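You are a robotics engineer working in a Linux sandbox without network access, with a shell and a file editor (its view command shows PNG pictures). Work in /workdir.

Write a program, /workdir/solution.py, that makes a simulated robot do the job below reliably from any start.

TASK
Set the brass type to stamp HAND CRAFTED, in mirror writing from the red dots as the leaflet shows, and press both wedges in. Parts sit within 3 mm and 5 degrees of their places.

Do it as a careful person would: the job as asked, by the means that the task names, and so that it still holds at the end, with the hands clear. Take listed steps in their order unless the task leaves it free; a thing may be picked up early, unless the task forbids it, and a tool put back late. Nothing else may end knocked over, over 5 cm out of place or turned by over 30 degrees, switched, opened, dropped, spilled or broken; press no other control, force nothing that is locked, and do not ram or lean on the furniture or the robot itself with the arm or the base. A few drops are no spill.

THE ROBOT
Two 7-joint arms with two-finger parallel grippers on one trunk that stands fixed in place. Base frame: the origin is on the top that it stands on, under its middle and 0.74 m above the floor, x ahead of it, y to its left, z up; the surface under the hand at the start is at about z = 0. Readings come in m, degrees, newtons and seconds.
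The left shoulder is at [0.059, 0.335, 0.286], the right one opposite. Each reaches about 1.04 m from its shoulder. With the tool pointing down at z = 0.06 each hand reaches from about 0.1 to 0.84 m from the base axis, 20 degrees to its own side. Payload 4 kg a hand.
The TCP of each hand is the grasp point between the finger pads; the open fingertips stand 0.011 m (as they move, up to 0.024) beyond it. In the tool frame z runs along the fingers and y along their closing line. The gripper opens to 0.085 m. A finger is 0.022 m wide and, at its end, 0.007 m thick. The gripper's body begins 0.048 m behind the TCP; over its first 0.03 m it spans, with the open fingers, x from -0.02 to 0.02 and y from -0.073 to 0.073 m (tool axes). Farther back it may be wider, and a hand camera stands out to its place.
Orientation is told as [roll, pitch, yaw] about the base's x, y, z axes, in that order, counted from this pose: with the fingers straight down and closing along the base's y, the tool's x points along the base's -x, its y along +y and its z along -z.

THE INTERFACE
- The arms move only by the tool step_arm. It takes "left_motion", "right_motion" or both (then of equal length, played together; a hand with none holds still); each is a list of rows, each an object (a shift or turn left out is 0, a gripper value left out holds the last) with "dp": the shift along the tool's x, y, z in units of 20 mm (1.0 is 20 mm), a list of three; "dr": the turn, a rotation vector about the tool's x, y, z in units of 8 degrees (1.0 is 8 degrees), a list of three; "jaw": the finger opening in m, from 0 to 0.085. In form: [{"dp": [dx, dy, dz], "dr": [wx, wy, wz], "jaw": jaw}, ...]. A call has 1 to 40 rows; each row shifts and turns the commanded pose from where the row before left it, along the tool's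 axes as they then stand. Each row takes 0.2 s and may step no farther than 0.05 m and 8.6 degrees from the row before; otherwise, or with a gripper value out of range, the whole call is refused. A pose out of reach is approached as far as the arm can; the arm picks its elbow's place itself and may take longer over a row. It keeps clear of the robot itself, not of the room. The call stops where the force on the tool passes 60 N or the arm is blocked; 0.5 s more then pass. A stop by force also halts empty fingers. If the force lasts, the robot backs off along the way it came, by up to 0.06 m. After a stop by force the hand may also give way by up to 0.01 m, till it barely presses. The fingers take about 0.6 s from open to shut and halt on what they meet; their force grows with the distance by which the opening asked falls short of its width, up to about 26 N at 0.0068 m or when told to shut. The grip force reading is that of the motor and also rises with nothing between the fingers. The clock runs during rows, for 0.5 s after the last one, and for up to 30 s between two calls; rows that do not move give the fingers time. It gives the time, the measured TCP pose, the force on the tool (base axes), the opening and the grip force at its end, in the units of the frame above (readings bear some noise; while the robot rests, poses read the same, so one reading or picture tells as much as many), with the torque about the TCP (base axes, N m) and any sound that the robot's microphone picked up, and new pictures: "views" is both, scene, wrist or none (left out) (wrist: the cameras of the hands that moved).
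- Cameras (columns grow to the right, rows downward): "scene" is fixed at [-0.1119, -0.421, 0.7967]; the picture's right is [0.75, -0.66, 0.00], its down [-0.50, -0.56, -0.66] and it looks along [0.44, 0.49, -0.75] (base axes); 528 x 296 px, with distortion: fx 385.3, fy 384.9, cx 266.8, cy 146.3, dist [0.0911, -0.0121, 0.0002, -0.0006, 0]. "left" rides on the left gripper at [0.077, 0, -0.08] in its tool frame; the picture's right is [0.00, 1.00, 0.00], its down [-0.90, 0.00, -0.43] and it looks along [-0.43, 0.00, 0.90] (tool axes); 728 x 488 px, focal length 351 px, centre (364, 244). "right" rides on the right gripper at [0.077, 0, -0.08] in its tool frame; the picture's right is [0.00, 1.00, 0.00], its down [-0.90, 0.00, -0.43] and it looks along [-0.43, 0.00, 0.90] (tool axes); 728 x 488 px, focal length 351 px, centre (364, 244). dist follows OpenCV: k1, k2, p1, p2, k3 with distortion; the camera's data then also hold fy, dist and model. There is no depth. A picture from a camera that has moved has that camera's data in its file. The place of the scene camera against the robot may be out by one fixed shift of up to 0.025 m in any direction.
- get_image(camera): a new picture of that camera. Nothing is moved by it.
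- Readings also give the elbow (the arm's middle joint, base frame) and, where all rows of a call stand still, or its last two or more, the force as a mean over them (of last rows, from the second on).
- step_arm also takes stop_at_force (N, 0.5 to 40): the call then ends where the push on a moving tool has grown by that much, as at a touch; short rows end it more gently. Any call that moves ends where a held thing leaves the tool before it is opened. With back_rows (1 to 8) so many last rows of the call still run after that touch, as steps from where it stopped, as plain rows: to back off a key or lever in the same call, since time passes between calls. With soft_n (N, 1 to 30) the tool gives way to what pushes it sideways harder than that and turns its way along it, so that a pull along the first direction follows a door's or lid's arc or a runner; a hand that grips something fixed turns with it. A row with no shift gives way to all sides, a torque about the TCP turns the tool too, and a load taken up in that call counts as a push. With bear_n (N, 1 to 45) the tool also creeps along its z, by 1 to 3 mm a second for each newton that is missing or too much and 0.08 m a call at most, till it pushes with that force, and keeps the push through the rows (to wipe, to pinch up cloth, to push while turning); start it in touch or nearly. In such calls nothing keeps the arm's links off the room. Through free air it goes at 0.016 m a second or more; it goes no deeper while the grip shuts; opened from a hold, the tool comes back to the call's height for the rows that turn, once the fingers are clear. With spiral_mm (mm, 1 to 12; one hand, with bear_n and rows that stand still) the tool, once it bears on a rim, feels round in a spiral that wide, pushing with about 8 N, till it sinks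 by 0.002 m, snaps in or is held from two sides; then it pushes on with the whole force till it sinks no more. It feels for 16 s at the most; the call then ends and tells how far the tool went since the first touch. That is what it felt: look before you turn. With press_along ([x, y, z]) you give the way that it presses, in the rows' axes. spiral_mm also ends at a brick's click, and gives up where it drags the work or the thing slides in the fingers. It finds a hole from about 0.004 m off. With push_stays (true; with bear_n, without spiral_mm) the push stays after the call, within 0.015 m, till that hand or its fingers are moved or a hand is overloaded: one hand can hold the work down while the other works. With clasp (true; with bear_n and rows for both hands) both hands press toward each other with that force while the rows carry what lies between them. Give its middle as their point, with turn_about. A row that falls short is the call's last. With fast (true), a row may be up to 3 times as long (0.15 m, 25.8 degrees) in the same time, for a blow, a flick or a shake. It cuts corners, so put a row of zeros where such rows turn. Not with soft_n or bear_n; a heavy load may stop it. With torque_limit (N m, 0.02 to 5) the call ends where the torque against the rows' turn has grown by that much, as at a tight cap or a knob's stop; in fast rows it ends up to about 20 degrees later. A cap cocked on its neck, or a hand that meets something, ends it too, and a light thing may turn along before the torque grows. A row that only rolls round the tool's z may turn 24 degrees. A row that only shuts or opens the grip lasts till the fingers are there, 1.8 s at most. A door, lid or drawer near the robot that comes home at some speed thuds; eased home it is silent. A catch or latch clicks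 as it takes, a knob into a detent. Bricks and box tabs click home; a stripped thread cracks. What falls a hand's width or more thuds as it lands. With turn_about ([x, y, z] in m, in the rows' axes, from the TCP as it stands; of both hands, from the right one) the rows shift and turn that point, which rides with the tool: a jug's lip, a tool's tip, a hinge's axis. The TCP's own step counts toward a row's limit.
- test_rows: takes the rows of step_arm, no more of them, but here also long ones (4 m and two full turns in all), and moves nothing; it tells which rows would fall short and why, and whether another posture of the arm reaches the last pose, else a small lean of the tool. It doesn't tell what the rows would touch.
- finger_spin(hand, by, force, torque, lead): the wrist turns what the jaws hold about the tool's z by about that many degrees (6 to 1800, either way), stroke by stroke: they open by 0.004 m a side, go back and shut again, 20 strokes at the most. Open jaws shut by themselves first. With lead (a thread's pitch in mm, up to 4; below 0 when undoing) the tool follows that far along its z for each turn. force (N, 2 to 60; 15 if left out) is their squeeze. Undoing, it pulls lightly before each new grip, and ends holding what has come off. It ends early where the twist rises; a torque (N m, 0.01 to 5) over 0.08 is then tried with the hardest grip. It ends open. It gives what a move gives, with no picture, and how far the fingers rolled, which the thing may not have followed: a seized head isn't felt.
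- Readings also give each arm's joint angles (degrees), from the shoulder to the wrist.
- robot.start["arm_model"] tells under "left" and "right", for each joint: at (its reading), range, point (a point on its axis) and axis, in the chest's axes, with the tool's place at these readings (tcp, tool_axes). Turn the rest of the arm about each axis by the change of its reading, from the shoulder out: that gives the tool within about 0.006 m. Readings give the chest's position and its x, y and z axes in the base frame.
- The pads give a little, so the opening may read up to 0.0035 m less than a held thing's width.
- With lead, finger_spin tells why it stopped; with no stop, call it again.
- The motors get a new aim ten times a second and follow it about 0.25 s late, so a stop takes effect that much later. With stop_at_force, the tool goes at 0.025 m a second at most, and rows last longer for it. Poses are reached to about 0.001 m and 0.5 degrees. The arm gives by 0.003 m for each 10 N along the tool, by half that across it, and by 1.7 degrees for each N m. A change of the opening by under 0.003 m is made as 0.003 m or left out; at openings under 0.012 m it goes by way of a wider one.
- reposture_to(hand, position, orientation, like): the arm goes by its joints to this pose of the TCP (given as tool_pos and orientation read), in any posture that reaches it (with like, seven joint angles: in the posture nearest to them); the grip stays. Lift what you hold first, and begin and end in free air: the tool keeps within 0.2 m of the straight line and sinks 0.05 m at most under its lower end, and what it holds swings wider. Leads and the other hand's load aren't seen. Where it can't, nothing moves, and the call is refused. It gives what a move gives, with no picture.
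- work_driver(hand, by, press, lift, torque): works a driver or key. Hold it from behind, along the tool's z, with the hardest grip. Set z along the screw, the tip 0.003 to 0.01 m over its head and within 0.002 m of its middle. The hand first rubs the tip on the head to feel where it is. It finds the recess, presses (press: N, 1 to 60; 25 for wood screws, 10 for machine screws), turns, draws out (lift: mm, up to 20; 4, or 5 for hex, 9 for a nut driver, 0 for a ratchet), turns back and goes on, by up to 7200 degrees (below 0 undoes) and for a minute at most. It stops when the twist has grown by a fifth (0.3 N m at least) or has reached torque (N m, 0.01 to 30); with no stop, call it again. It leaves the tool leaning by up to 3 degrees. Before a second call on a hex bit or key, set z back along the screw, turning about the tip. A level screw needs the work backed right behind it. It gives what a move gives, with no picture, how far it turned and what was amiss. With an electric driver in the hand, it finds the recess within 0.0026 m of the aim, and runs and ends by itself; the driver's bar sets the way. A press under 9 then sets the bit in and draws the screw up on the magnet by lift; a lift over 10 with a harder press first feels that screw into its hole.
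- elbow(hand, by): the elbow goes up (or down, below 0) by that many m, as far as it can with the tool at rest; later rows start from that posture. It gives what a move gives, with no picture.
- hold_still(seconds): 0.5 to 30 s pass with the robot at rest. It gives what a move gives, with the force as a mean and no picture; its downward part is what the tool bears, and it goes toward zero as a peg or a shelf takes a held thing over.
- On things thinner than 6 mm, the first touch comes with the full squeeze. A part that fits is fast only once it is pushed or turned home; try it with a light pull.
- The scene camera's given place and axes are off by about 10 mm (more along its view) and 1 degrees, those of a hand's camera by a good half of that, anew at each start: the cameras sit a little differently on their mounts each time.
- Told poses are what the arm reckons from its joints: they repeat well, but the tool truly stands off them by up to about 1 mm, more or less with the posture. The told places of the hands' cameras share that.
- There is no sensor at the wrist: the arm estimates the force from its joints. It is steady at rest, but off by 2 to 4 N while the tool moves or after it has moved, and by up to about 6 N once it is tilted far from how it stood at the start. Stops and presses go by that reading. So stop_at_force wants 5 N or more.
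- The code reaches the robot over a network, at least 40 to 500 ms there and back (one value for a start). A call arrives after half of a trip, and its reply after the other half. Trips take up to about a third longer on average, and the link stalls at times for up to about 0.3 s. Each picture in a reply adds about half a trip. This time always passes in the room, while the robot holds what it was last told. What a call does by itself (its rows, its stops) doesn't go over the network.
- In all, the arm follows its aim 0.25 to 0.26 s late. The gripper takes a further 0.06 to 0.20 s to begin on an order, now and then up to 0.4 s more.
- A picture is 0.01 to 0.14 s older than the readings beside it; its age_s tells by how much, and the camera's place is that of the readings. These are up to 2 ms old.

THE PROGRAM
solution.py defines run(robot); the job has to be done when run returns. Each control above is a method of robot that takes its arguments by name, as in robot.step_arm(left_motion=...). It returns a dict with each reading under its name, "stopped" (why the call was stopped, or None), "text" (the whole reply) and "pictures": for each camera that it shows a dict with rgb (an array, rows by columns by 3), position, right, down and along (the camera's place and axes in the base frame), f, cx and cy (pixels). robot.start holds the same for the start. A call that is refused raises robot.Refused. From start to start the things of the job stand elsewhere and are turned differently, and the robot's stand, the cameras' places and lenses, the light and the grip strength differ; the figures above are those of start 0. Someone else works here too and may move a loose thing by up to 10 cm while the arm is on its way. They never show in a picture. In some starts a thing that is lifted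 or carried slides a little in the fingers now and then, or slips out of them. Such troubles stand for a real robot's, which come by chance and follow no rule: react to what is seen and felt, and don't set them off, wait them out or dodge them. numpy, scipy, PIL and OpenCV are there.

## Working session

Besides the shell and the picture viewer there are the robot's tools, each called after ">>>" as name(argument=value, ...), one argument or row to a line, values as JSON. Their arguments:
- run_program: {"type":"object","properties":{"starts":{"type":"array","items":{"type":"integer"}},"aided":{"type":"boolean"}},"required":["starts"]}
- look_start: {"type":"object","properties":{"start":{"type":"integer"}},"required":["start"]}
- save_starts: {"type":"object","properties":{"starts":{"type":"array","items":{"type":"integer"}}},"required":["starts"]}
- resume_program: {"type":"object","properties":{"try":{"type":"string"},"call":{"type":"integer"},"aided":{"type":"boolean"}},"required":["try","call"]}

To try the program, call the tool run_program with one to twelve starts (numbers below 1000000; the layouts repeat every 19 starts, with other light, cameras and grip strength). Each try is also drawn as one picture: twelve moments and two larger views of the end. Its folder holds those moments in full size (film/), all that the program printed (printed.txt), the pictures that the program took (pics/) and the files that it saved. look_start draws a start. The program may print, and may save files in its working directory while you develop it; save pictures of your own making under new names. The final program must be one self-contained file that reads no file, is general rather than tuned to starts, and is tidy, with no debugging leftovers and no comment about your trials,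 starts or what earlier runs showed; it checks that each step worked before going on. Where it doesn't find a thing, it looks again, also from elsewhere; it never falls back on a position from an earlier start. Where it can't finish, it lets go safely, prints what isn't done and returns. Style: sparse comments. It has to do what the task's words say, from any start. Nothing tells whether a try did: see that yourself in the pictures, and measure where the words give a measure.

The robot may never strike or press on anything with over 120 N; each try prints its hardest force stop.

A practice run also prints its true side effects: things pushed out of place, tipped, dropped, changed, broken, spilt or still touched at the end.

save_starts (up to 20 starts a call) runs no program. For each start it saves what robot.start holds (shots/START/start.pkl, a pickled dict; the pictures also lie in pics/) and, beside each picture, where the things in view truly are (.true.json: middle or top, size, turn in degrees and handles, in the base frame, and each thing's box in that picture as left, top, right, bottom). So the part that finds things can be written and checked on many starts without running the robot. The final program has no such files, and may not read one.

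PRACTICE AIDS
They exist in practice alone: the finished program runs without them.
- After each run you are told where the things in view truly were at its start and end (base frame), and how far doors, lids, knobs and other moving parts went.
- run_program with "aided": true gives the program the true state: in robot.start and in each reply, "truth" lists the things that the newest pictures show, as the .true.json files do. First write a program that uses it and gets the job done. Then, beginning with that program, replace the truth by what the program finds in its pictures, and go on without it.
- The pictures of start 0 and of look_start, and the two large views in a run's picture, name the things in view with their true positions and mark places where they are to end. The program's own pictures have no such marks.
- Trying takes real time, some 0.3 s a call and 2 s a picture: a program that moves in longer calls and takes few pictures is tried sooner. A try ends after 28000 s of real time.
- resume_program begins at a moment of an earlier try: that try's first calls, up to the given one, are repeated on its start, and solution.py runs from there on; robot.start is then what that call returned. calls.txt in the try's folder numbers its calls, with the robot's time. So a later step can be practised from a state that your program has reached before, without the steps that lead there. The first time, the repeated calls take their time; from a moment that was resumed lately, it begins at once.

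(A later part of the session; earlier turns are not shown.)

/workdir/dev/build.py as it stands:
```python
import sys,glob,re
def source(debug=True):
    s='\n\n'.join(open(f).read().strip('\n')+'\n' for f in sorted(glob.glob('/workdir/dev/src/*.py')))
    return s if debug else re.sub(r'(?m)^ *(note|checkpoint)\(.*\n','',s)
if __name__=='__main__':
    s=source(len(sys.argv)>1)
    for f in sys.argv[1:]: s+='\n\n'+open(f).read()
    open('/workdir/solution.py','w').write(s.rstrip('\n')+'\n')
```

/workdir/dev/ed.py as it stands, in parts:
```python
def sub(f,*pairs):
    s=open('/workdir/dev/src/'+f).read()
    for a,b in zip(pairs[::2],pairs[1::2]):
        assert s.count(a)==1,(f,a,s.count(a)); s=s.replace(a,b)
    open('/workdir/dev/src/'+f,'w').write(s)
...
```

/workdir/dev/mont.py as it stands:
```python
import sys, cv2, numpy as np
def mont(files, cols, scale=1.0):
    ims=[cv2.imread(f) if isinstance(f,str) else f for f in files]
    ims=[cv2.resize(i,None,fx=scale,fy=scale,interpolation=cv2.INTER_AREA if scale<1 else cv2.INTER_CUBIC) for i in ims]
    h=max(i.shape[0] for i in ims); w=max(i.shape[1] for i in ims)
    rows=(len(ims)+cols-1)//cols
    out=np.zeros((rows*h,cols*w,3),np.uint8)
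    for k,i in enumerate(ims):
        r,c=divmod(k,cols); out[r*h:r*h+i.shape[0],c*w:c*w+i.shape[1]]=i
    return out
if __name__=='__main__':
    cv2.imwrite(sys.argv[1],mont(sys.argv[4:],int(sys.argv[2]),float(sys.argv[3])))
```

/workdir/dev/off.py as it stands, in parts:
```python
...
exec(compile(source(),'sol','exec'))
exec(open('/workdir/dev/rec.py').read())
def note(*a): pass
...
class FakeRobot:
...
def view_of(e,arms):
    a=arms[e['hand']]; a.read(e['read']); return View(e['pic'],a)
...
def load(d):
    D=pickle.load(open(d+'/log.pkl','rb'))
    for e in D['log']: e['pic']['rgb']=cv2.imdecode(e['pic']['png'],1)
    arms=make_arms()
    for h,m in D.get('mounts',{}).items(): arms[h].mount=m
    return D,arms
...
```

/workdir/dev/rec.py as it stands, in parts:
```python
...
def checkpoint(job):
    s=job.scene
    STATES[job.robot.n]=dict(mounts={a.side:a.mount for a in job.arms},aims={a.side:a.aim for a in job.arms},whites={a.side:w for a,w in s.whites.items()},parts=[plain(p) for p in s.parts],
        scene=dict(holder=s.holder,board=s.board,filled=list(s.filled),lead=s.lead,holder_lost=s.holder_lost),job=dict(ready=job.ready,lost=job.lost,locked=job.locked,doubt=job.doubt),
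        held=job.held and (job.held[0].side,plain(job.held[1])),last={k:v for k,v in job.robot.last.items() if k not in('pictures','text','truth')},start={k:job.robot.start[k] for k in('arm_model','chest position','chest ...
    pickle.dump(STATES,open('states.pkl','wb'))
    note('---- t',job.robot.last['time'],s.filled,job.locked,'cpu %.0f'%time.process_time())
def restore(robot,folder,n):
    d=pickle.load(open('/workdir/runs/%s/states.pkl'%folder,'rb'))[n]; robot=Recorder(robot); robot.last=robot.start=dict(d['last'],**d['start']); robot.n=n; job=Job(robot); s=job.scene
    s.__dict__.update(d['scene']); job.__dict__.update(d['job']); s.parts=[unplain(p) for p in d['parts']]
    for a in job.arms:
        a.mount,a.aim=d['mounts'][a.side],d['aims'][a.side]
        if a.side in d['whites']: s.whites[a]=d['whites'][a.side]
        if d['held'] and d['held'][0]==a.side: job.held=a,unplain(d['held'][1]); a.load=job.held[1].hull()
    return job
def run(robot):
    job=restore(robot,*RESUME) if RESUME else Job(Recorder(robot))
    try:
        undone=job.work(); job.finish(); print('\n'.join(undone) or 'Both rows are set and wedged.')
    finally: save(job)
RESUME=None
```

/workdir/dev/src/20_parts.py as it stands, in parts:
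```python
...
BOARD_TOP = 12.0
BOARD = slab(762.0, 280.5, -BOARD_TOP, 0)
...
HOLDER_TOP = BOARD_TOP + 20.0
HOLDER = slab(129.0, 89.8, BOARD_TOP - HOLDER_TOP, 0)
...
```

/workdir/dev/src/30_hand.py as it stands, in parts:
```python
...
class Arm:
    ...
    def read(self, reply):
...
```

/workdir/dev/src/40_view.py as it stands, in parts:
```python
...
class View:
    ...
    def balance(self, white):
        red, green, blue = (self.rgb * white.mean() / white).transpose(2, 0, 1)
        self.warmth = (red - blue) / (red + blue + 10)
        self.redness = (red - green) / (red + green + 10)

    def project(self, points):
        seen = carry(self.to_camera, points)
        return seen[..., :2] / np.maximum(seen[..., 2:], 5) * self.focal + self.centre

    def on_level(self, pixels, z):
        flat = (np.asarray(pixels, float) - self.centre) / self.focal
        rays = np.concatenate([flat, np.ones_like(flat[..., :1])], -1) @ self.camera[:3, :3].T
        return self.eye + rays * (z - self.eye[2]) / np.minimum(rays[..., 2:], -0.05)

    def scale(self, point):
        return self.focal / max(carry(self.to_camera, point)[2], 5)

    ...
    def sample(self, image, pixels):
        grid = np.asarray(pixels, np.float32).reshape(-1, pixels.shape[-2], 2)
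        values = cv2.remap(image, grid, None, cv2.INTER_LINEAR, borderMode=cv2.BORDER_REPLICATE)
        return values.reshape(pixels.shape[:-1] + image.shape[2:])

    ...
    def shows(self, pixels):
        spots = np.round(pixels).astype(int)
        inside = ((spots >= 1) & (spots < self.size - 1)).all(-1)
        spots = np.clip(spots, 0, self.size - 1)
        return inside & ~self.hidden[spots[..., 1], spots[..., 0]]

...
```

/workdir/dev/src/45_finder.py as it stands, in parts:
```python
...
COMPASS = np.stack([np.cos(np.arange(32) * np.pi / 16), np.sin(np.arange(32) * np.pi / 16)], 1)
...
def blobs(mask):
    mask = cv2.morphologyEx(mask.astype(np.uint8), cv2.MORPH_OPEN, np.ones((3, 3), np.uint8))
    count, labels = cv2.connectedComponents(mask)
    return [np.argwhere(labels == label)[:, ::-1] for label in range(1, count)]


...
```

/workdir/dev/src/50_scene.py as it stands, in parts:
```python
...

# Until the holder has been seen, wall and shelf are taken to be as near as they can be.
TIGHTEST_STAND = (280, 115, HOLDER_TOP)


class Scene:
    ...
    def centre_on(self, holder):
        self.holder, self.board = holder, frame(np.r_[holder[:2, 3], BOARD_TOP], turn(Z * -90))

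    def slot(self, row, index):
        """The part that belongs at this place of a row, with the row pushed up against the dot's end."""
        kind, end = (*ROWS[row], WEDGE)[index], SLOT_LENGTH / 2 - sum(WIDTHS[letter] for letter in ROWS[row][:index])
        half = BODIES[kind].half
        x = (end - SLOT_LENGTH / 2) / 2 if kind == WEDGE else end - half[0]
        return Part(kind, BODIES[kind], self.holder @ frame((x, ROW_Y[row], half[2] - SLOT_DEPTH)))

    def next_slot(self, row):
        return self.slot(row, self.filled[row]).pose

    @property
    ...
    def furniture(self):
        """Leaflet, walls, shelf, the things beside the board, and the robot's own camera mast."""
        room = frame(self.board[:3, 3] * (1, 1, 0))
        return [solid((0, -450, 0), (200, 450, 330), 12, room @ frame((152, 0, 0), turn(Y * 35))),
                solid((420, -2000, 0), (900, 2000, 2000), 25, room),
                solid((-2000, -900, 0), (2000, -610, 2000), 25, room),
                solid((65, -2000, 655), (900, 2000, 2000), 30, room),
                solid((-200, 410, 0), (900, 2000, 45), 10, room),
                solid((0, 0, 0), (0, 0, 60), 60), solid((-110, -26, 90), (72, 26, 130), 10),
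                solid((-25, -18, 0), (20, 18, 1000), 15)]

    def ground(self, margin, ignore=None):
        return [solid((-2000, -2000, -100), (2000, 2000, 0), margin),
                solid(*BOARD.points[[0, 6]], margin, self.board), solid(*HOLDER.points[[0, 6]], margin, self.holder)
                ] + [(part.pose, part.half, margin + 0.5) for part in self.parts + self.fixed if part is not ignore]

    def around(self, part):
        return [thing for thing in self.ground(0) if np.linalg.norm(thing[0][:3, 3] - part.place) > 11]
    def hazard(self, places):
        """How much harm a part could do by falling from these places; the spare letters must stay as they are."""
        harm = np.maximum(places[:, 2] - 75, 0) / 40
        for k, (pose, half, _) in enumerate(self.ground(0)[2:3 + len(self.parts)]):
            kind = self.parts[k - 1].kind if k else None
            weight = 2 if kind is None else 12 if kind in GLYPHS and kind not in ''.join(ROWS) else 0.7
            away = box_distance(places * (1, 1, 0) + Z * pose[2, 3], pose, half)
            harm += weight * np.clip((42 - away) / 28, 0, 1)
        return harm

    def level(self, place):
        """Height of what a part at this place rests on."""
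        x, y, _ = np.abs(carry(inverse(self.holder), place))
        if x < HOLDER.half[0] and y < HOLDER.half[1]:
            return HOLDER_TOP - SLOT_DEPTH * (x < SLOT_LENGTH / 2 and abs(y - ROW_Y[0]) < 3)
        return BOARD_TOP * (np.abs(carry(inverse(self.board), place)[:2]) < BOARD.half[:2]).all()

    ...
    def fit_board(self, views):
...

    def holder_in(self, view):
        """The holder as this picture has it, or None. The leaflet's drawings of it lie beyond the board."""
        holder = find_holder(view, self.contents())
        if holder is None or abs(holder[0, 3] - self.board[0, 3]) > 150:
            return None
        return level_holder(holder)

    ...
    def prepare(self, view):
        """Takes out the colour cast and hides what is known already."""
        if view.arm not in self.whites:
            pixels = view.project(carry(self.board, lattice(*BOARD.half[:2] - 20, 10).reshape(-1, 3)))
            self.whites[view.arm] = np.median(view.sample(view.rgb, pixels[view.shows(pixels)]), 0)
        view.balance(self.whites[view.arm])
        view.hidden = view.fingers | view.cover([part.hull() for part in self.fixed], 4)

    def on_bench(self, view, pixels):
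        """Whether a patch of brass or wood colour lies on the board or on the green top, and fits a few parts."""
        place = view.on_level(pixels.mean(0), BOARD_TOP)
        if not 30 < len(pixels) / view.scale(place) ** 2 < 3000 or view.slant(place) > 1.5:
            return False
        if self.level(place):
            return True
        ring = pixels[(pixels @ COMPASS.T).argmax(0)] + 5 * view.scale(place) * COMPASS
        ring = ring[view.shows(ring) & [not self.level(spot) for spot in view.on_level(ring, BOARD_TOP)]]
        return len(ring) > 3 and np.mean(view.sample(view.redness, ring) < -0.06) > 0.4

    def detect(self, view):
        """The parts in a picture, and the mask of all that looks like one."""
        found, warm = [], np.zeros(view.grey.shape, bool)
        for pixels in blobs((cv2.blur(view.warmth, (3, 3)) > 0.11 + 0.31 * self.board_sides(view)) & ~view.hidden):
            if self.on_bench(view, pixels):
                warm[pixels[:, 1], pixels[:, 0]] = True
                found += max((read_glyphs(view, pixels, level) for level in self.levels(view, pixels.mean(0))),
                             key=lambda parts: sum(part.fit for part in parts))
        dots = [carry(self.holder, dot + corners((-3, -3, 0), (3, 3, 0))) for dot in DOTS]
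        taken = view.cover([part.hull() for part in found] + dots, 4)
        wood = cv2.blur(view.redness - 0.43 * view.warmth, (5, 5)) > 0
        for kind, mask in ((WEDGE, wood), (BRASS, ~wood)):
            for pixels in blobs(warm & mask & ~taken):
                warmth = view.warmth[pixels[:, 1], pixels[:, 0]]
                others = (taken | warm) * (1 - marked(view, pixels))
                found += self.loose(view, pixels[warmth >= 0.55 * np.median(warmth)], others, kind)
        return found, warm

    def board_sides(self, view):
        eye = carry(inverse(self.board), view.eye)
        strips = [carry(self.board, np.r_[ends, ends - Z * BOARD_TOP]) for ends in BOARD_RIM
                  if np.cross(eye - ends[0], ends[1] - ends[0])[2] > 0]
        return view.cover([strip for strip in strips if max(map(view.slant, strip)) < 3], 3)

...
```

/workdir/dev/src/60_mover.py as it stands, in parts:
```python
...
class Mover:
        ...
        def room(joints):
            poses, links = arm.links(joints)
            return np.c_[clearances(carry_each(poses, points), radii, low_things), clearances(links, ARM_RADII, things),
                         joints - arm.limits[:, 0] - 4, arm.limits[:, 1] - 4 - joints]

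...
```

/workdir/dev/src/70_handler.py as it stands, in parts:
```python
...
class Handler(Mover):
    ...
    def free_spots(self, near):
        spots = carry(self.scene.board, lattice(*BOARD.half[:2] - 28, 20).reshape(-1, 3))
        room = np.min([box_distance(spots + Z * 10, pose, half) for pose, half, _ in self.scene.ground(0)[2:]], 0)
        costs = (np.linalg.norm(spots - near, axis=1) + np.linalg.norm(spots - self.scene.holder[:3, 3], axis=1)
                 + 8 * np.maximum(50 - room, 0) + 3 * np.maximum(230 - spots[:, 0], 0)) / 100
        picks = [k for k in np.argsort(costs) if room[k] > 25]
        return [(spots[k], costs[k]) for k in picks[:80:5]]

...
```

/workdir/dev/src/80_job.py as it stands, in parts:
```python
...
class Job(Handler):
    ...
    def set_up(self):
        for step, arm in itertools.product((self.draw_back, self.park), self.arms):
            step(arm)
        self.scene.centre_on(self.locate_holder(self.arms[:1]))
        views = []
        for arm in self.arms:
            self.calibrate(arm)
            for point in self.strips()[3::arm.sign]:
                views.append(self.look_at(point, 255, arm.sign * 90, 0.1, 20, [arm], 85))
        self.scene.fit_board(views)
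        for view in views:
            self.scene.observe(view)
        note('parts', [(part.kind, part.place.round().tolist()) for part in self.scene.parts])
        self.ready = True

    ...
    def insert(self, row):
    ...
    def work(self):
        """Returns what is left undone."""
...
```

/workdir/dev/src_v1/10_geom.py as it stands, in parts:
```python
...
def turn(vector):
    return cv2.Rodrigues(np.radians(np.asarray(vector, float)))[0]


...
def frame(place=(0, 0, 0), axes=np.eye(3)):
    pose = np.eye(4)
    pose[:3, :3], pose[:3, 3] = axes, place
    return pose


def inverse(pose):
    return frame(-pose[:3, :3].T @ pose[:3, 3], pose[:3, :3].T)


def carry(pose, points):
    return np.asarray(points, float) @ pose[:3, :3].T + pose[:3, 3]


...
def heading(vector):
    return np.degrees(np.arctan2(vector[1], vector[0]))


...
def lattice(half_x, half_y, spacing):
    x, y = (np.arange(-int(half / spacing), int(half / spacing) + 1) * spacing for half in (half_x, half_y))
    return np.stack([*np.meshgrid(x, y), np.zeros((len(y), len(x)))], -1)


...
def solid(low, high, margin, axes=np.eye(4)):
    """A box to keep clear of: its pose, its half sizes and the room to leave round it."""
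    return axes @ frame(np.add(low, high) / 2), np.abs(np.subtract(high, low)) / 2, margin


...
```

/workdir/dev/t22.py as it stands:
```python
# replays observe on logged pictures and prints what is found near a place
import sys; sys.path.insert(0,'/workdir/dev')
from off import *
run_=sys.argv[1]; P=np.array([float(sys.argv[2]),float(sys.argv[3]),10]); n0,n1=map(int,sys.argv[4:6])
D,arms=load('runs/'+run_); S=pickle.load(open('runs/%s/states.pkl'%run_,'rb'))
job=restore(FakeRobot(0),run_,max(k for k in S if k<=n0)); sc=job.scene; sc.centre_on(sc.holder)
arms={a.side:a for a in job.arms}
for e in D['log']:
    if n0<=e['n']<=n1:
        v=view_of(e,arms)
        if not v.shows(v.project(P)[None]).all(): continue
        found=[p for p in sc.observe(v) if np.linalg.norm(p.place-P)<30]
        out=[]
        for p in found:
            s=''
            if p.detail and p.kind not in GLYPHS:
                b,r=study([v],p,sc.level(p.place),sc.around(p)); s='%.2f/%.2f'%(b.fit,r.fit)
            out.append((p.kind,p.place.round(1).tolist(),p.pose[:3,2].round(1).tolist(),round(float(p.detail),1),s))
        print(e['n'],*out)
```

View /workdir/m.png

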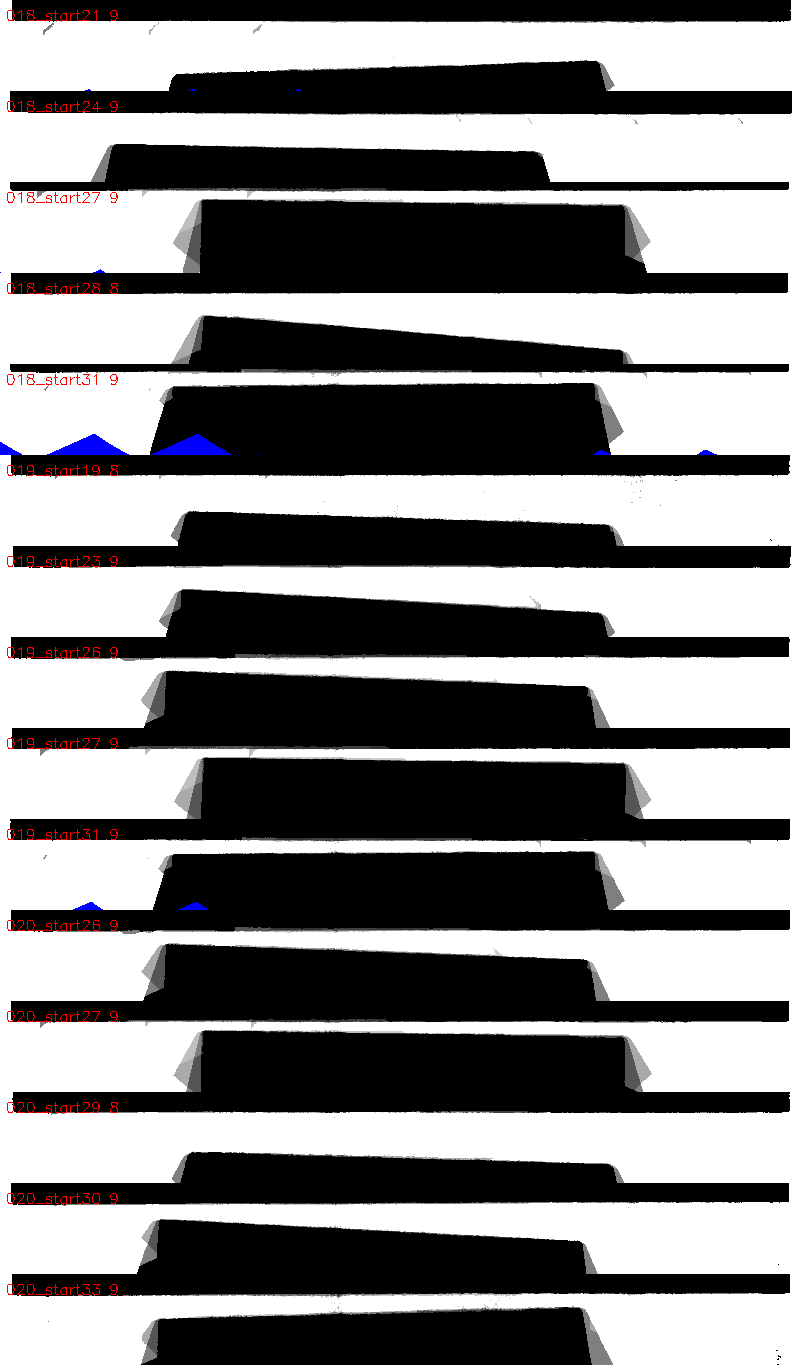

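```bash
cd /workdir; cat dev/ed.py; cp -r dev/src dev/src_bak5; python3 - <<'E'
import sys; sys.path.insert(0,'dev')
def sub(f,a,b):
    p='dev/src/'+f+'.py'; s=open(p).read(); assert s.count(a)==1,(f,a,s.count(a)); open(p,'w').write(s.replace(a,b))
sub('40_view','''    def on_level(self, pixels, z):
        flat = (np.asarray(pixels, float) - self.centre) / self.focal
        rays = np.concatenate([flat, np.ones_like(flat[..., :1])], -1) @ self.camera[:3, :3].T
        return self.eye + rays * (z - self.eye[2]) / np.minimum(rays[..., 2:], -0.05)
''','''    def on_level(self, pixels, z, axes=np.eye(4)):
        """Where the rays of these pixels come down to this height, all told in these axes."""
        camera, flat = inverse(axes) @ self.camera, (np.asarray(pixels, float) - self.centre) / self.focal
        rays = np.concatenate([flat, np.ones_like(flat[..., :1])], -1) @ camera[:3, :3].T
        return camera[:3, 3] + rays * (z - camera[2, 3]) / np.minimum(rays[..., 2:], -0.05)
''')
sub('40_view','''        self.redness = (red - green) / (red + green + 10)
''','''        self.redness = (red - green) / (red + green + 10)
        self.green = np.float32(self.redness < -0.06)
''')
sub('50_scene','''# Until the holder has been seen, wall and shelf are taken to be as near as they can be.
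TIGHTEST_STAND = (280, 115, HOLDER_TOP)
''','''# Until they have been seen, holder and leaflet are taken to be as near as they can be, and so are wall and shelf.
TIGHTEST_STAND = (280, 115, HOLDER_TOP)
LEAFLET_NEAREST, LEAFLET_SLOPE, LEAFLET_HEIGHT = 152, 55, 330
''')
sub('50_scene','''        self.holder, self.board = holder, frame(np.r_[holder[:2, 3], BOARD_TOP], turn(Z * -90))
''','''        self.holder, self.board = holder, frame(np.r_[holder[:2, 3], BOARD_TOP], turn(Z * -90))
        self.room = frame(np.r_[holder[:2, 3], 0])
        self.stand_leaflet(LEAFLET_NEAREST, 0, 0, 450)

    def stand_leaflet(self, x, y, yaw, half_width):
        """Its frame lies in the middle of its foot, with x up the page."""
        self.leaflet = self.room @ frame((x, y, 0), turn(Z * yaw) @ turn(Y * -LEAFLET_SLOPE))
        self.leaflet_half = half_width

    def leaflet_above(self, start, margin):
        return solid((start, -self.leaflet_half, -200), (LEAFLET_HEIGHT, self.leaflet_half, 0), margin, self.leaflet)
''')
sub('50_scene','''        room = frame(self.board[:3, 3] * (1, 1, 0))
        return [solid((0, -450, 0), (200, 450, 330), 12, room @ frame((152, 0, 0), turn(Y * 35))),
                solid((420, -2000, 0), (900, 2000, 2000), 25, room),
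                solid((-2000, -900, 0), (2000, -610, 2000), 25, room),
                solid((65, -2000, 655), (900, 2000, 2000), 30, room),
                solid((-200, 410, 0), (900, 2000, 45), 10, room),
''','''        return [self.leaflet_above(50, 12), solid((420, -2000, 0), (900, 2000, 2000), 25, self.room),
                solid((-2000, -900, 0), (2000, -610, 2000), 25, self.room),
                solid((65, -2000, 655), (900, 2000, 2000), 30, self.room),
                solid((-200, 410, 0), (900, 2000, 45), 10, self.room),
''')
sub('50_scene','''        return [solid((-2000, -2000, -100), (2000, 2000, 0), margin),
                solid(*BOARD.points[[0, 6]], margin, self.board), solid(*HOLDER.points[[0, 6]], margin, self.holder)
                ] + [(part.pose, part.half, margin + 0.5) for part in self.parts + self.fixed if part is not ignore]
''','''        return [solid((-2000, -2000, -100), (2000, 2000, 0), margin),
                solid(*BOARD.points[[0, 6]], margin, self.board), solid(*HOLDER.points[[0, 6]], margin, self.holder),
                *((part.pose, part.half, margin + 0.5) for part in self.parts + self.fixed if part is not ignore),
                self.leaflet_above(-20, margin)]
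''')
sub('50_scene','''        harm = np.maximum(places[:, 2] - 75, 0) / 40
''','''        x, y, z = carry(inverse(self.room), places).T
        harm = np.maximum(z - 75, 0) / 40 + np.maximum(x - 70, 0) / 20 + np.maximum(y - 330, 0) / 20
''')
sub('50_scene','''    def holder_in(self, view):''','''    def fit_leaflet(self, views):
        """The leaflet's foot is where the green strip behind the board ends."""
        spots = lattice(35, 400, 1) + X * (LEAFLET_NEAREST + 35)
        seen, green = np.zeros((2, *spots.shape[:2]), bool)
        for view in views:
            self.prepare(view)
            pixels = view.project(carry(self.room, spots))
            seen |= view.shows(pixels)
            green |= view.shows(pixels) & (view.sample(view.green, pixels) > 0.5)
        ys, covered = spots[:, 0, 1], (seen & ~green)[:, -12:].any(1)
        if 380 < covered.sum() < 480:
            middle = np.median(ys[covered])
            inner = np.abs(ys - middle) < 180
            slope, gap = np.polyfit(ys[inner] - middle, green[inner].sum(1), 1)
            self.stand_leaflet(LEAFLET_NEAREST + gap, middle, heading((1, -slope)), covered.sum() / 2 + 10)
        note('leaflet', covered.sum(), carry(inverse(self.room), self.leaflet[:3, 3]), heading(self.leaflet[:, 0]))

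    def on_leaflet(self, view, pixels):
        up, along, _ = np.moveaxis(view.on_level(pixels, 0, self.leaflet), -1, 0)
        return (up > -1) & (np.abs(along) < self.leaflet_half)

    def holder_in(self, view):''')
sub('50_scene','''        ring = pixels[(pixels @ COMPASS.T).argmax(0)] + 5 * view.scale(place) * COMPASS
        ring = ring[view.shows(ring) & [not self.level(spot) for spot in view.on_level(ring, BOARD_TOP)]]
        return len(ring) > 3 and np.mean(view.sample(view.redness, ring) < -0.06) > 0.4
''','''        ring = pixels[(pixels @ COMPASS.T).argmax(0)] + 5 * view.scale(place) * COMPASS
        ring = ring[view.shows(ring) & [not self.level(spot) for spot in view.on_level(ring, BOARD_TOP)]]
        return (len(ring) > 3 and self.on_leaflet(view, pixels).mean() < 0.85
                and np.maximum(view.sample(view.green, ring), self.on_leaflet(view, ring)).mean() > 0.4)
''')
sub('50_scene','''        for pixels in blobs((cv2.blur(view.warmth, (3, 3)) > 0.11 + 0.31 * self.board_sides(view)) & ~view.hidden):
''','''        page = self.on_leaflet(view, np.stack(np.meshgrid(*map(np.arange, view.size)), -1))
        least = 0.11 + np.maximum(0.31 * self.board_sides(view), 0.15 * page)
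        for pixels in blobs((cv2.blur(view.warmth, (3, 3)) > least) & ~view.hidden):
''')
sub('80_job','''        self.scene.fit_board(views)
''','''        self.scene.fit_board(views)
        self.scene.fit_leaflet(views)
''')
s=open('dev/rec.py').read()
s=s.replace("scene=dict(holder=s.holder,","scene=dict(room=s.room,leaflet=s.leaflet,leaflet_half=s.leaflet_half,holder=s.holder,")
s=s.replace("    s.__dict__.update(d['scene']);","    s.centre_on(d['scene']['holder']); s.__dict__.update(d['scene']);")
open('dev/rec.py','w').write(s)
E
cat > dev/t32.py <<'E'
import sys; sys.path.insert(0,'/workdir/dev')
from off import *
def note(*a): print(*a)
for run_ in sys.argv[1:]:
    D,arms=load('runs/'+run_); S=pickle.load(open('runs/%s/states.pkl'%run_,'rb')); k=sorted(S)[1]
    job=restore(FakeRobot(0),run_,k); sc=job.scene; arms={a.side:a for a in job.arms}
    views=[view_of(e,arms) for e in D['log'] if e['n']<=k]; views=[v for v in views if v.eye[2]>235 and v.eye[2]<275]
    l=[t for n,ts in D['truth'] for t in ts if 'leaf' in t['name']]
    print(run_,l and (np.array(l[0]['centre'])*1000-sc.room[:3,3],l[0]['yaw']+90),end=' '); sc.fit_leaflet(views)
E
python3 dev/t32.py $(ls -d runs/019* runs/020* runs/018* | xargs -n1 basename)
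```

```text
def sub(f,*pairs):
    s=open('/workdir/dev/src/'+f).read()
    for a,b in zip(pairs[::2],pairs[1::2]):
        assert s.count(a)==1,(f,a,s.count(a)); s=s.replace(a,b)
    open('/workdir/dev/src/'+f,'w').write(s)
def between(f,a,b,new):
    s=open('/workdir/dev/src/'+f).read(); i=s.index(a); j=s.index(b,i) if b else len(s)
    open('/workdir/dev/src/'+f,'w').write(s[:i]+new+s[j:])
018_start21 [] 018_start24 [] 018_start27 (array([255.93,  11.93, 133.  ]), -1.0) 018_start28 (array([282.22,   4.26, 133.  ]), -5.0) 018_start31 [] 019_start19 (array([285.71,  -5.23, 133.  ]), -2.0) 019_start23 (array([276.64, -16.4 , 133.  ]), -3.0) 019_start26 [] 019_start27 (array([255.87,  11.79, 133.  ]), -1.0) 019_start31 (array([257.11, -15.59, 133.  ]), 0.0) 020_start26 (array([264.04, -26.74, 133.  ]), -2.0) 020_start27 (array([255.97,  11.85, 133.  ]), -1.0) 020_start29 [] 020_start30 (array([270.  , -36.14, 133.  ]), -3.0) 020_start33 (array([260.97, -29.38, 133.  ]), 1.0) 
```

```bash
cd /workdir; cat dev/build.py; sed -i "s/sc.fit_leaflet(views)/sc.fit_leaflet(views); print(carry(inverse(sc.room),sc.leaflet[:3,3]),round(heading(sc.leaflet[:,0]),1),sc.leaflet_half)/" dev/t32.py; python3 dev/t32.py $(ls -d runs/019* runs/020* runs/018* | xargs -n1 basename)
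```

```text
import sys,glob,re
def source(debug=True):
    s='\n\n'.join(open(f).read().strip('\n')+'\n' for f in sorted(glob.glob('/workdir/dev/src/*.py')))
    return s if debug else re.sub(r'(?m)^ *(note|checkpoint)\(.*\n','',s)
if __name__=='__main__':
    s=source(len(sys.argv)>1)
    for f in sys.argv[1:]: s+='\n\n'+open(f).read()
    open('/workdir/solution.py','w').write(s.rstrip('\n')+'\n')
018_start21 [] [196.98 -13.5    0.  ] 1.8 229.0
018_start24 [] [186.1 -74.5   0. ] -1.0 234.0
018_start27 (array([255.93,  11.93, 133.  ]), -1.0) [163.67  20.     0.  ] -0.8 230.5
018_start28 (array([282.22,   4.26, 133.  ]), -5.0) [189.9   6.    0. ] -4.8 228.5
018_start31 [] [164.44 -18.5    0.  ] 0.5 238.0
019_start19 (array([285.71,  -5.23, 133.  ]), -2.0) [193.01  -1.     0.  ] -1.9 232.5
019_start23 (array([276.64, -16.4 , 133.  ]), -3.0) [185.3 -14.    0. ] -3.3 231.5
019_start26 [] [171.7 -31.    0. ] -2.1 236.5
019_start27 (array([255.87,  11.79, 133.  ]), -1.0) [163.57  20.     0.  ] -0.8 230.5
019_start31 (array([257.11, -15.59, 133.  ]), 0.0) [164.48 -19.     0.  ] 0.3 238.5
020_start26 (array([264.04, -26.74, 133.  ]), -2.0) [172.2 -31.5   0. ] -2.1 237.0
020_start27 (array([255.97,  11.85, 133.  ]), -1.0) [163.27  20.5    0.  ] -0.8 230.0
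020_start29 [] [196.69  -3.     0.  ] -1.7 228.5
020_start30 (array([270.  , -36.14, 133.  ]), -3.0) [176.96 -39.5    0.  ] -3.1 235.0
020_start33 (array([260.97, -29.38, 133.  ]), 1.0) [169.61 -35.     0.  ] 1.4 235.5
```

```bash
cd /workdir; python3 - <<'E'
import sys; sys.path.insert(0,'dev')
from ed import *
sub('50_scene.py','''"""The leaflet's foot is where the green strip behind the board ends."""''','''"""The green strip behind the board ends at the leaflet's foot, or 6 mm later for its raised edge."""''',
 'LEAFLET_NEAREST + gap, middle','LEAFLET_NEAREST + gap - 6, middle')
E
cat >> dev/off.py <<'E'
def revive(run_,n):
    D,arms=load('runs/'+run_); S=pickle.load(open('runs/%s/states.pkl'%run_,'rb')); k0=sorted(S)[1]
    job=restore(FakeRobot(0),run_,max(k for k in S if k<=n)); arms={a.side:a for a in job.arms}
    if 'leaflet' not in S[k0]['scene']:
        keep={a:dict(a.__dict__) for a in job.arms}
        views=[view_of(e,arms) for e in D['log'] if e['n']<=k0]; job.scene.fit_leaflet([v for v in views if 235<v.eye[2]<275])
        for a in job.arms: a.__dict__.update(keep[a])
    return D,job,arms
E
python3 - <<'E'
s=open('/workdir/dev/t22.py').read()
a=s.index("D,arms=load"); b=s.index("for e in D['log']")
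open('/workdir/dev/t22.py','w').write(s[:a]+"D,job,arms=revive(run_,n0); sc=job.scene\n"+s[b:])
E
python3 dev/t22.py 020_start33 532 139 134 600
```

```text
137 ('brass', [530.7, 140.8, 8.0], [-1.0, -0.1, 0.0], 1.3, '0.78/0.69')
141 ('brass', [537.8, 143.5, 8.0], [-1.0, -0.1, 0.0], 1.0, '0.52/0.47')
149 ('brass', [529.9, 138.4, 8.0], [0.0, 0.0, 1.0], 0.0, '')
165
173
184 ('brass', [539.4, 142.2, 9.7], [-1.0, -0.1, 0.0], 2.3, '0.62/0.22')
192 ('brass', [539.1, 140.9, 8.0], [-1.0, -0.1, 0.0], 2.3, '0.60/0.10')
221 ('brass', [540.0, 146.3, 6.2], [1.0, -0.0, 0.0], 1.6, '0.42/0.40')
227 ('brass', [539.1, 146.4, 6.2], [-1.0, -0.0, 0.0], 1.5, '0.46/-0.05')
239 ('brass', [538.0, 144.0, 8.0], [-1.0, -0.2, 0.0], 1.3, '0.48/-0.07')
250
258
269
278
288
296
340 ('brass', [539.3, 141.2, 8.0], [-1.0, -0.0, 0.0], 2.0, '0.56/0.50')
347 ('brass', [540.8, 148.9, 6.2], [0.0, 1.0, 0.0], 0.0, '')
356 ('brass', [540.5, 148.4, 6.2], [0.0, 1.0, 0.0], 0.0, '')
368 ('brass', [533.8, 141.9, 11.0], [0.0, -0.0, -1.0], 0.0, '')
370 ('brass', [537.9, 148.0, 6.2], [0.0, 1.0, 0.0], 0.0, '')
387 ('brass', [542.7, 134.6, 6.2], [1.0, 0.0, 0.0], 0.0, '')
389 ('brass', [538.1, 137.6, 8.0], [0.8, 0.6, 0.0], 0.0, '')
391 ('brass', [541.8, 141.6, 6.2], [1.0, 0.0, 0.0], 0.0, '')
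425 ('brass', [533.1, 138.8, 8.0], [1.0, -0.1, 0.0], 1.1, '0.63/0.63')
455 ('brass', [533.6, 142.4, 8.0], [-1.0, -0.2, 0.0], 1.3, '0.64/0.60')
472 ('brass', [544.2, 140.7, 6.2], [1.0, 0.2, 0.0], 0.0, '')
474 ('brass', [542.0, 144.5, 6.2], [1.0, 0.0, 0.0], 0.0, '')
492
496
498
500
538 ('brass', [532.8, 136.2, 8.0], [-1.0, 0.2, 0.0], 1.4, '0.65/0.64')
550 ('brass', [538.6, 144.7, 6.2], [1.0, 0.0, 0.0], 0.0, '')
552
554
574 ('brass', [533.3, 135.8, 8.0], [1.0, -0.0, 0.0], 0.0, '')
576 ('brass', [536.2, 144.3, 8.0], [0.0, 0.0, 1.0], 0.0, '')
590 ('brass', [543.6, 135.8, 6.2], [1.0, 0.0, 0.0], 0.0, '')
592 ('brass', [541.2, 140.8, 6.2], [1.0, 0.0, 0.0], 0.0, '')
594 ('brass', [541.8, 142.6, 6.2], [1.0, 0.0, 0.0], 0.0, '')
596 ('brass', [540.0, 145.7, 6.2], [1.0, 0.2, 0.0], 0.0, '')
598
```

```bash
cd /workdir; python3 - <<'E'
s=open('dev/rec.py').read()
s=s.replace("    try:\n        undone=job.work()","    if AFTER: AFTER(job)\n    try:\n        undone=job.work()").replace("RESUME=None","RESUME=AFTER=None")
open('dev/rec.py','w').write(s)
E
cat > dev/res.py <<'E'
RESUME=('020_start33',356)
def AFTER(job): job.scene.stand_leaflet(163.6,-35,1.4,235.5)
E
python3 dev/build.py dev/rec.py dev/res.py; ls runs/020_start33; head -3 runs/020_start33/calls.txt; sed -n 354,358p runs/020_start33/calls.txt | cut -c1-150
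```

```text
calls.txt
dbg.txt
film
film.png
log.pkl
pics
printed.txt
solution.py
states.pkl
trace.txt
1 1.5 s step_arm
2 3.6 s step_arm
3 6.0 s reposture_to
354 731.7 s step_arm
355 733.2 s step_arm
356 734.2 s step_arm
357 738.4 s reposture_to
358 739.8 s step_arm
```

>>> resume_program(
  try="020_start33",
  call=356,
  aided=true,
)

```text
start 33: the program ran to its end; ended at 1022 s after 127 calls; force stops 0; side effects: none; picture: runs/021_start33/film.png
truly, at the start (base frame, m): diamond type block middle [0.438, 0.199, 0.023], turned -2.0 degrees; letter h type block middle [0.423, -0.295, 0.023], turned -58.0 degrees; letter a type block middle [0.2, 0.063, 0.011], turned 24.0 degrees; letter n type block middle [0.332, -0.266, 0.023], turned 137.0 degrees; letter d type block middle [0.209, -0.113, 0.011], turned 157.0 degrees; diamond type block middle [0.251, 0.197, 0.023], turned 136.0 degrees; letter c type block middle [0.404, 0.226, 0.023], turned -84.0 degrees; letter r type block middle [0.48, -0.221, 0.023], turned -59.0 degrees; letter a type block middle [0.443, 0.105, 0.023], turned -54.0 degrees; letter f type block middle [0.274, 0.089, 0.023], turned -135.0 degrees; letter t type block middle [0.431, -0.071, 0.023], turned -177.0 degrees; letter e type block middle [0.4, 0.176, 0.023], turned -103.0 degrees; letter d type block middle [0.39, 0.13, 0.023], turned 93.0 degrees; locking wedge middle [0.313, 0.005, 0.018], turned 6.0 degrees; locking wedge middle [0.294, 0.161, 0.018], turned 58.0 degrees; letter o type block middle [0.34, -0.108, 0.023], turned -90.0 degrees
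truly, at the end (base frame, m): diamond type block middle [0.402, -0.028, 0.034], turned -90.0 degrees; letter h type block middle [0.403, -0.012, 0.034], turned -90.0 degrees; letter a type block middle [0.358, -0.003, 0.034], turned -90.0 degrees; letter n type block middle [0.402, 0.015, 0.034], turned 90.0 degrees; letter d type block middle [0.402, 0.028, 0.034], turned -90.0 degrees; diamond type block middle [0.403, 0.045, 0.034], turned 90.0 degrees; letter c type block middle [0.358, -0.031, 0.034], turned -90.0 degrees; letter r type block middle [0.359, -0.017, 0.034], turned -90.0 degrees; letter a type block middle [0.403, 0.002, 0.034], turned -90.0 degrees; letter f type block middle [0.358, 0.01, 0.034], turned -90.0 degrees; letter t type block middle [0.358, 0.022, 0.034], turned -90.0 degrees; letter e type block middle [0.358, 0.034, 0.034], turned -90.0 degrees; letter d type block middle [0.358, 0.047, 0.034], turned -90.0 degrees; locking wedge middle [0.402, 0.061, 0.033], turned -90.0 degrees; locking wedge middle [0.358, 0.061, 0.033], turned -90.0 degrees; letter p type block middle [0.34, -0.156, 0.023], turned -90.0 degrees
Both rows are set and wedged.
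```

```bash
cd /workdir; cut -c1-200 runs/021_start33/dbg.txt; grep -n "letter d" runs/021_start33/trace.txt | cut -c1-200 | head -60
```

```text
356 ---- t 734.2 [7, 6] 1 cpu 1
359 inspected D None
359 ---- t 740.9 [7, 6] 1 cpu 1
373 study brass [529.7 137.6   8. ] [-1.  0.  0.] fit 0.56 0.46
375 study brass [537.9 139.1   8. ] [1. 0. 0.] fit 0.47 0.44
377 study brass [531.5 138.5   8. ] [-1.   0.1  0. ] fit 0.46 -0.07
377 inspected D ('brass', array([531.5, 138.5,   8. ]), array([-1. ,  0.1,  0. ]), 0.46)
391 ---- t 827.2 [7, 6] 1 cpu 12
394 study brass [485.5  73.9  20. ] [-1.   0.1  0. ] fit 0.68 0.18
394 inspected D ('brass', array([485.5,  73.9,  20. ]), array([-1. ,  0.1,  0. ]), 0.68)
408 ---- t 867.2 [7, 6] 1 cpu 16
414 inspected D ('D', array([480.,  55.,  23.]), array([0., 0., 1.]), 0.99)
424 grip D [ 0.3  0.3 -0. ] 0.88
424 holder [0.3 0.2 0. ] 0.87
426 down -0.4 [-1.6 -0.5  3.4]
429 slid -1.6 [0.5 5.7 0.6]
433 holder [ 0.  -0.4  0. ] 0.91
433 set D 0.97 [ 0.2 -0.2  0. ] 0.8
433 ---- t 913.2 [7, 7] 1 cpu 17
437 study wedge [294.5 161.5  18. ] [-0.5 -0.8  0. ] fit 0.68 0.54
437 inspected wedge ('wedge', array([294.5, 161.5,  18. ]), array([-0.5, -0.8,  0. ]), 0.68)
454 ---- t 966.8 [7, 7] 1 cpu 20
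457 study wedge [301.  115.3  22.5] [0. 0. 1.] fit 0.90 0.74
457 inspected wedge ('wedge', array([301. , 115.3,  22.5]), array([0., 0., 1.]), 0.9)
464 grip wedge [-0.6 -0.   0. ] 0.63
464 holder [1.2 0.4 0. ] 0.87
466 down 1.2 [ 0.7 -0.5  2. ]
470 holder [-0.1  0.1  0. ] 0.89
470 set wedge 0.63 [ 0.4 -0.1 -0.2] 0.0
470 ---- t 997.2 [7, 8] 1 cpu 22
474 press 69.7 0.4 False
475 press 69.0 4.2 False
476 press 68.8 9.9 False
477 press 68.7 15.1 False
478 press 68.2 20.4 False
479 press 67.4 24.8 True
482 holder [0.3 0.3 0. ] 0.88
25:381 808.7 step l [523.4 138.9  31.8] [  0  35 177] q [ 27  43  -7 127 -43 -30  18] o 13.3 F [ 0 -1  1] | letter d [-5.  0. 22.] t112  
26:382 810.4 step l [523.3 138.9  94. ] [  0  35 177] q [ 33  32   2 127 -56 -18  30] o 13.3 F [-2 -2 -2] | letter d [-3.  0. 22.] t112  
27:383 815.4 repo l [436.6 174.4  94.6] [ -2  30 178] q [ 39  26   4 138 -62 -19  30] o 13.3 F [-1 -1 -2] | letter d [-4.  1. 21.] t107  
28:384 816.9 repo l [420.1 152.9  94.2] [ -3  30 176] q [ 41  26   0 138 -71 -22  35] o 13.3 F [-1  0  0] | letter d [-4.  0. 22.] t107  
29:385 818.5 repo l [472.7  75.   93.9] [  0  35 177] q [ 46  32   1 126 -76 -23  38] o 13.3 F [-2  0  0] | letter d [-4.  0. 22.] t112  
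30:386 819.9 step l [472.4  75.3  64.2] [  0  35 177] q [ 44  37  -2 127 -66 -27  27] o 13.3 F [-2 -1  0] | letter d [-4.  1. 22.] t112  
31:387 821.9 step l [472.8  75.3  43.2] [  0  35 177] q [ 42  41  -5 127 -60 -30  21] o 13.3 F [-1  1  2] | letter d [-4.  1. 22.] t112  
32:388 823.2 step l [472.7  75.3  43.2] [  0  35 177] q [ 42  41  -5 127 -60 -30  21] o 13.3 F [-1  1  6] | letter d [-4.  1. 22.] t112  
33:389 824.4 step l [472.7  75.2  43.2] [  0  35 177] q [ 42  41  -5 127 -60 -30  21] o 13.3 F [0 0 1] | letter d [-4.  1. 22.] t112  
34:390 825.7 step l [472.6  75.3  43.1] [  0  35 177] q [ 42  41  -5 127 -60 -30  21] o 20.5 F [-1  0  0] | letter d [-3.  1. 26.] t90  
42:398 848.4 step l [468.7  75.2  40.7] [  0 -28  -5] q [ 26  42 -23 123 102  32  47] o 13.3 F [-2 -1  0] | letter d [-5. -1. 26.] t90  
43:399 849.9 step l [467.7  75.1  90.6] [  0 -28  -5] q [ 25  34 -24 122  86  30  64] o 13.3 F [-2 -1 -2] | letter d [-6.  0. 26.] t90  
44:400 852.8 repo l [469.3 142.7  90.4] [-18 -17  27] q [ 14  29 -16 128  90   9  42] o 13.3 F [-1  0 -2] | letter d [-5. -0. 26.] t80  
45:401 855.2 repo l [472.5 142.5  89.6] [-29   7  47] q [  3  31  -9 127  94 -16  23] o 13.3 F [ 0  0 -2] | letter d [-5.  0. 25.] t59  
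46:402 857.5 repo l [476.8 108.6  90.3] [-27  37  61] q [ -3  41  -5 121  98 -41   3] o 13.3 F [-2  2 -1] | letter d [-5.  0. 25.] t30  
47:403 859.7 repo l [480.3  76.   90. ] [ 0 62 91] q [ -4  53  -1 112 100 -62 -16] o 13.3 F [-1  4  0] | letter d [-6. -0. 26.] t0  
48:404 861.2 step l [480.   75.6  60.2] [ 0 62 91] q [ -4  57  -2 112  98 -62 -13] o 13.3 F [-1  4  0] | letter d [-6.  0. 25.] t0  
49:405 863.2 step l [480.3  75.6  40.2] [ 0 62 91] q [ -4  60  -2 111  97 -61 -10] o 13.3 F [-2  3  3] | letter d [-6.  1. 25.] t0  
50:406 864.4 step l [480.3  75.5  40.3] [ 0 62 91] q [ -4  60  -2 111  97 -61 -10] o 13.3 F [-1  2  0] | letter d [-6.  1. 26.] t0  
51:407 865.7 step l [480.3  75.6  40.2] [ 0 62 91] q [ -4  60  -2 111  97 -61 -10] o 20.5 F [-1  2  0] | letter d [-6.  1. 25.] t0  
62:418 887.6 step l [485.6  55.3  49. ] [   0    0 -177] q [ 33  44   1  93  -1  43 -35] o 16.1 F [-1  0  0] | letter d [-6. -0. 26.] t0  
63:419 889.1 step l [485.5  55.8  99. ] [   0    0 -177] q [ 33  39   1  91  -1  50 -35] o 16.1 F [-1  0 -1] | letter d [-4. -1. 26.] t0  
64:420 891.6 repo l [455.2 124.7  98.6] [  -5    0 -150] q [ 33  36   6  99   0  50 -59] o 16.1 F [ 0  0 -1] | letter d [-5.  0. 26.] t6  
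65:421 894.0 repo l [423.3 147.4  99.2] [  -6    3 -126] q [ 34  32   6 106   2  47 -83] o 16.1 F [ 0  0 -1] | letter d [-5.  0. 26.] t7  
66:422 896.3 repo l [390.7 124.8  99.3] [  -4    4 -106] q [  38   30    5  110    0   45 -107] o 16.1 F [ 0  0 -1] | letter d [-5.  1. 26.] t6  
67:423 898.7 repo l [357.7  58.4  99.3] [  0   0 -90] q [  43   29    2  112   -2   39 -130] o 16.1 F [ 0  1 -1] | letter d [-5.  0. 26.] t0  
68:424 899.9 step l [357.9  58.6  99.3] [  0   0 -90] q [  43   29    2  112   -2   39 -130] o 16.1 F [0 1 0] | letter d [-6.  0. 25.] t0  
69:425 901.4 step l [358.3  58.1  89.8] [  0   0 -90] q [  43   30    2  112   -2   38 -130] o 16.1 F [0 0 0] | letter d [-5. -0. 26.] t0  
70:426 903.8 step l [358.   58.5  59.8] [  0   0 -90] q [  43   34    2  114   -2   32 -130] o 16.1 F [-2  0  3] | letter d [-5.  0. 26.] t0  
71:427 905.2 step l [358.1  58.5  59.8] [  0   0 -90] q [  43   34    2  114   -2   32 -130] o 16.1 F [-1 -1  0] | letter d [-5. -0. 26.] t0  
72:428 906.5 step l [357.6  52.2  59.7] [  0   0 -90] q [  44   34    2  113   -2   33 -130] o 16.1 F [1 3 0] | letter d [-5.  0. 26.] t0  
73:429 907.8 step l [357.7  51.7  59.7] [  0   0 -90] q [  44   34    2  113   -2   33 -131] o 16.1 F [0 6 1] | letter d [-5.  0. 26.] t0  
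74:430 909.1 step l [357.7  51.9  59.7] [  0   0 -90] q [  44   34    2  113   -2   33 -131] o 16.1 F [ 0  2 -1] | letter d [-5.  0. 26.] t0  
```

```bash
cd /workdir; python3 - <<'E'
import sys; sys.path.insert(0,'dev')
from ed import *
sub('70_handler.py',"3 * np.maximum(230 - spots[:, 0], 0)) / 100\n","3 * np.maximum(230 - spots[:, 0], 0)) / 100 + self.scene.hazard(spots)\n")
E
python3 dev/build.py dev/rec.py; nproc
```

```text
2
```

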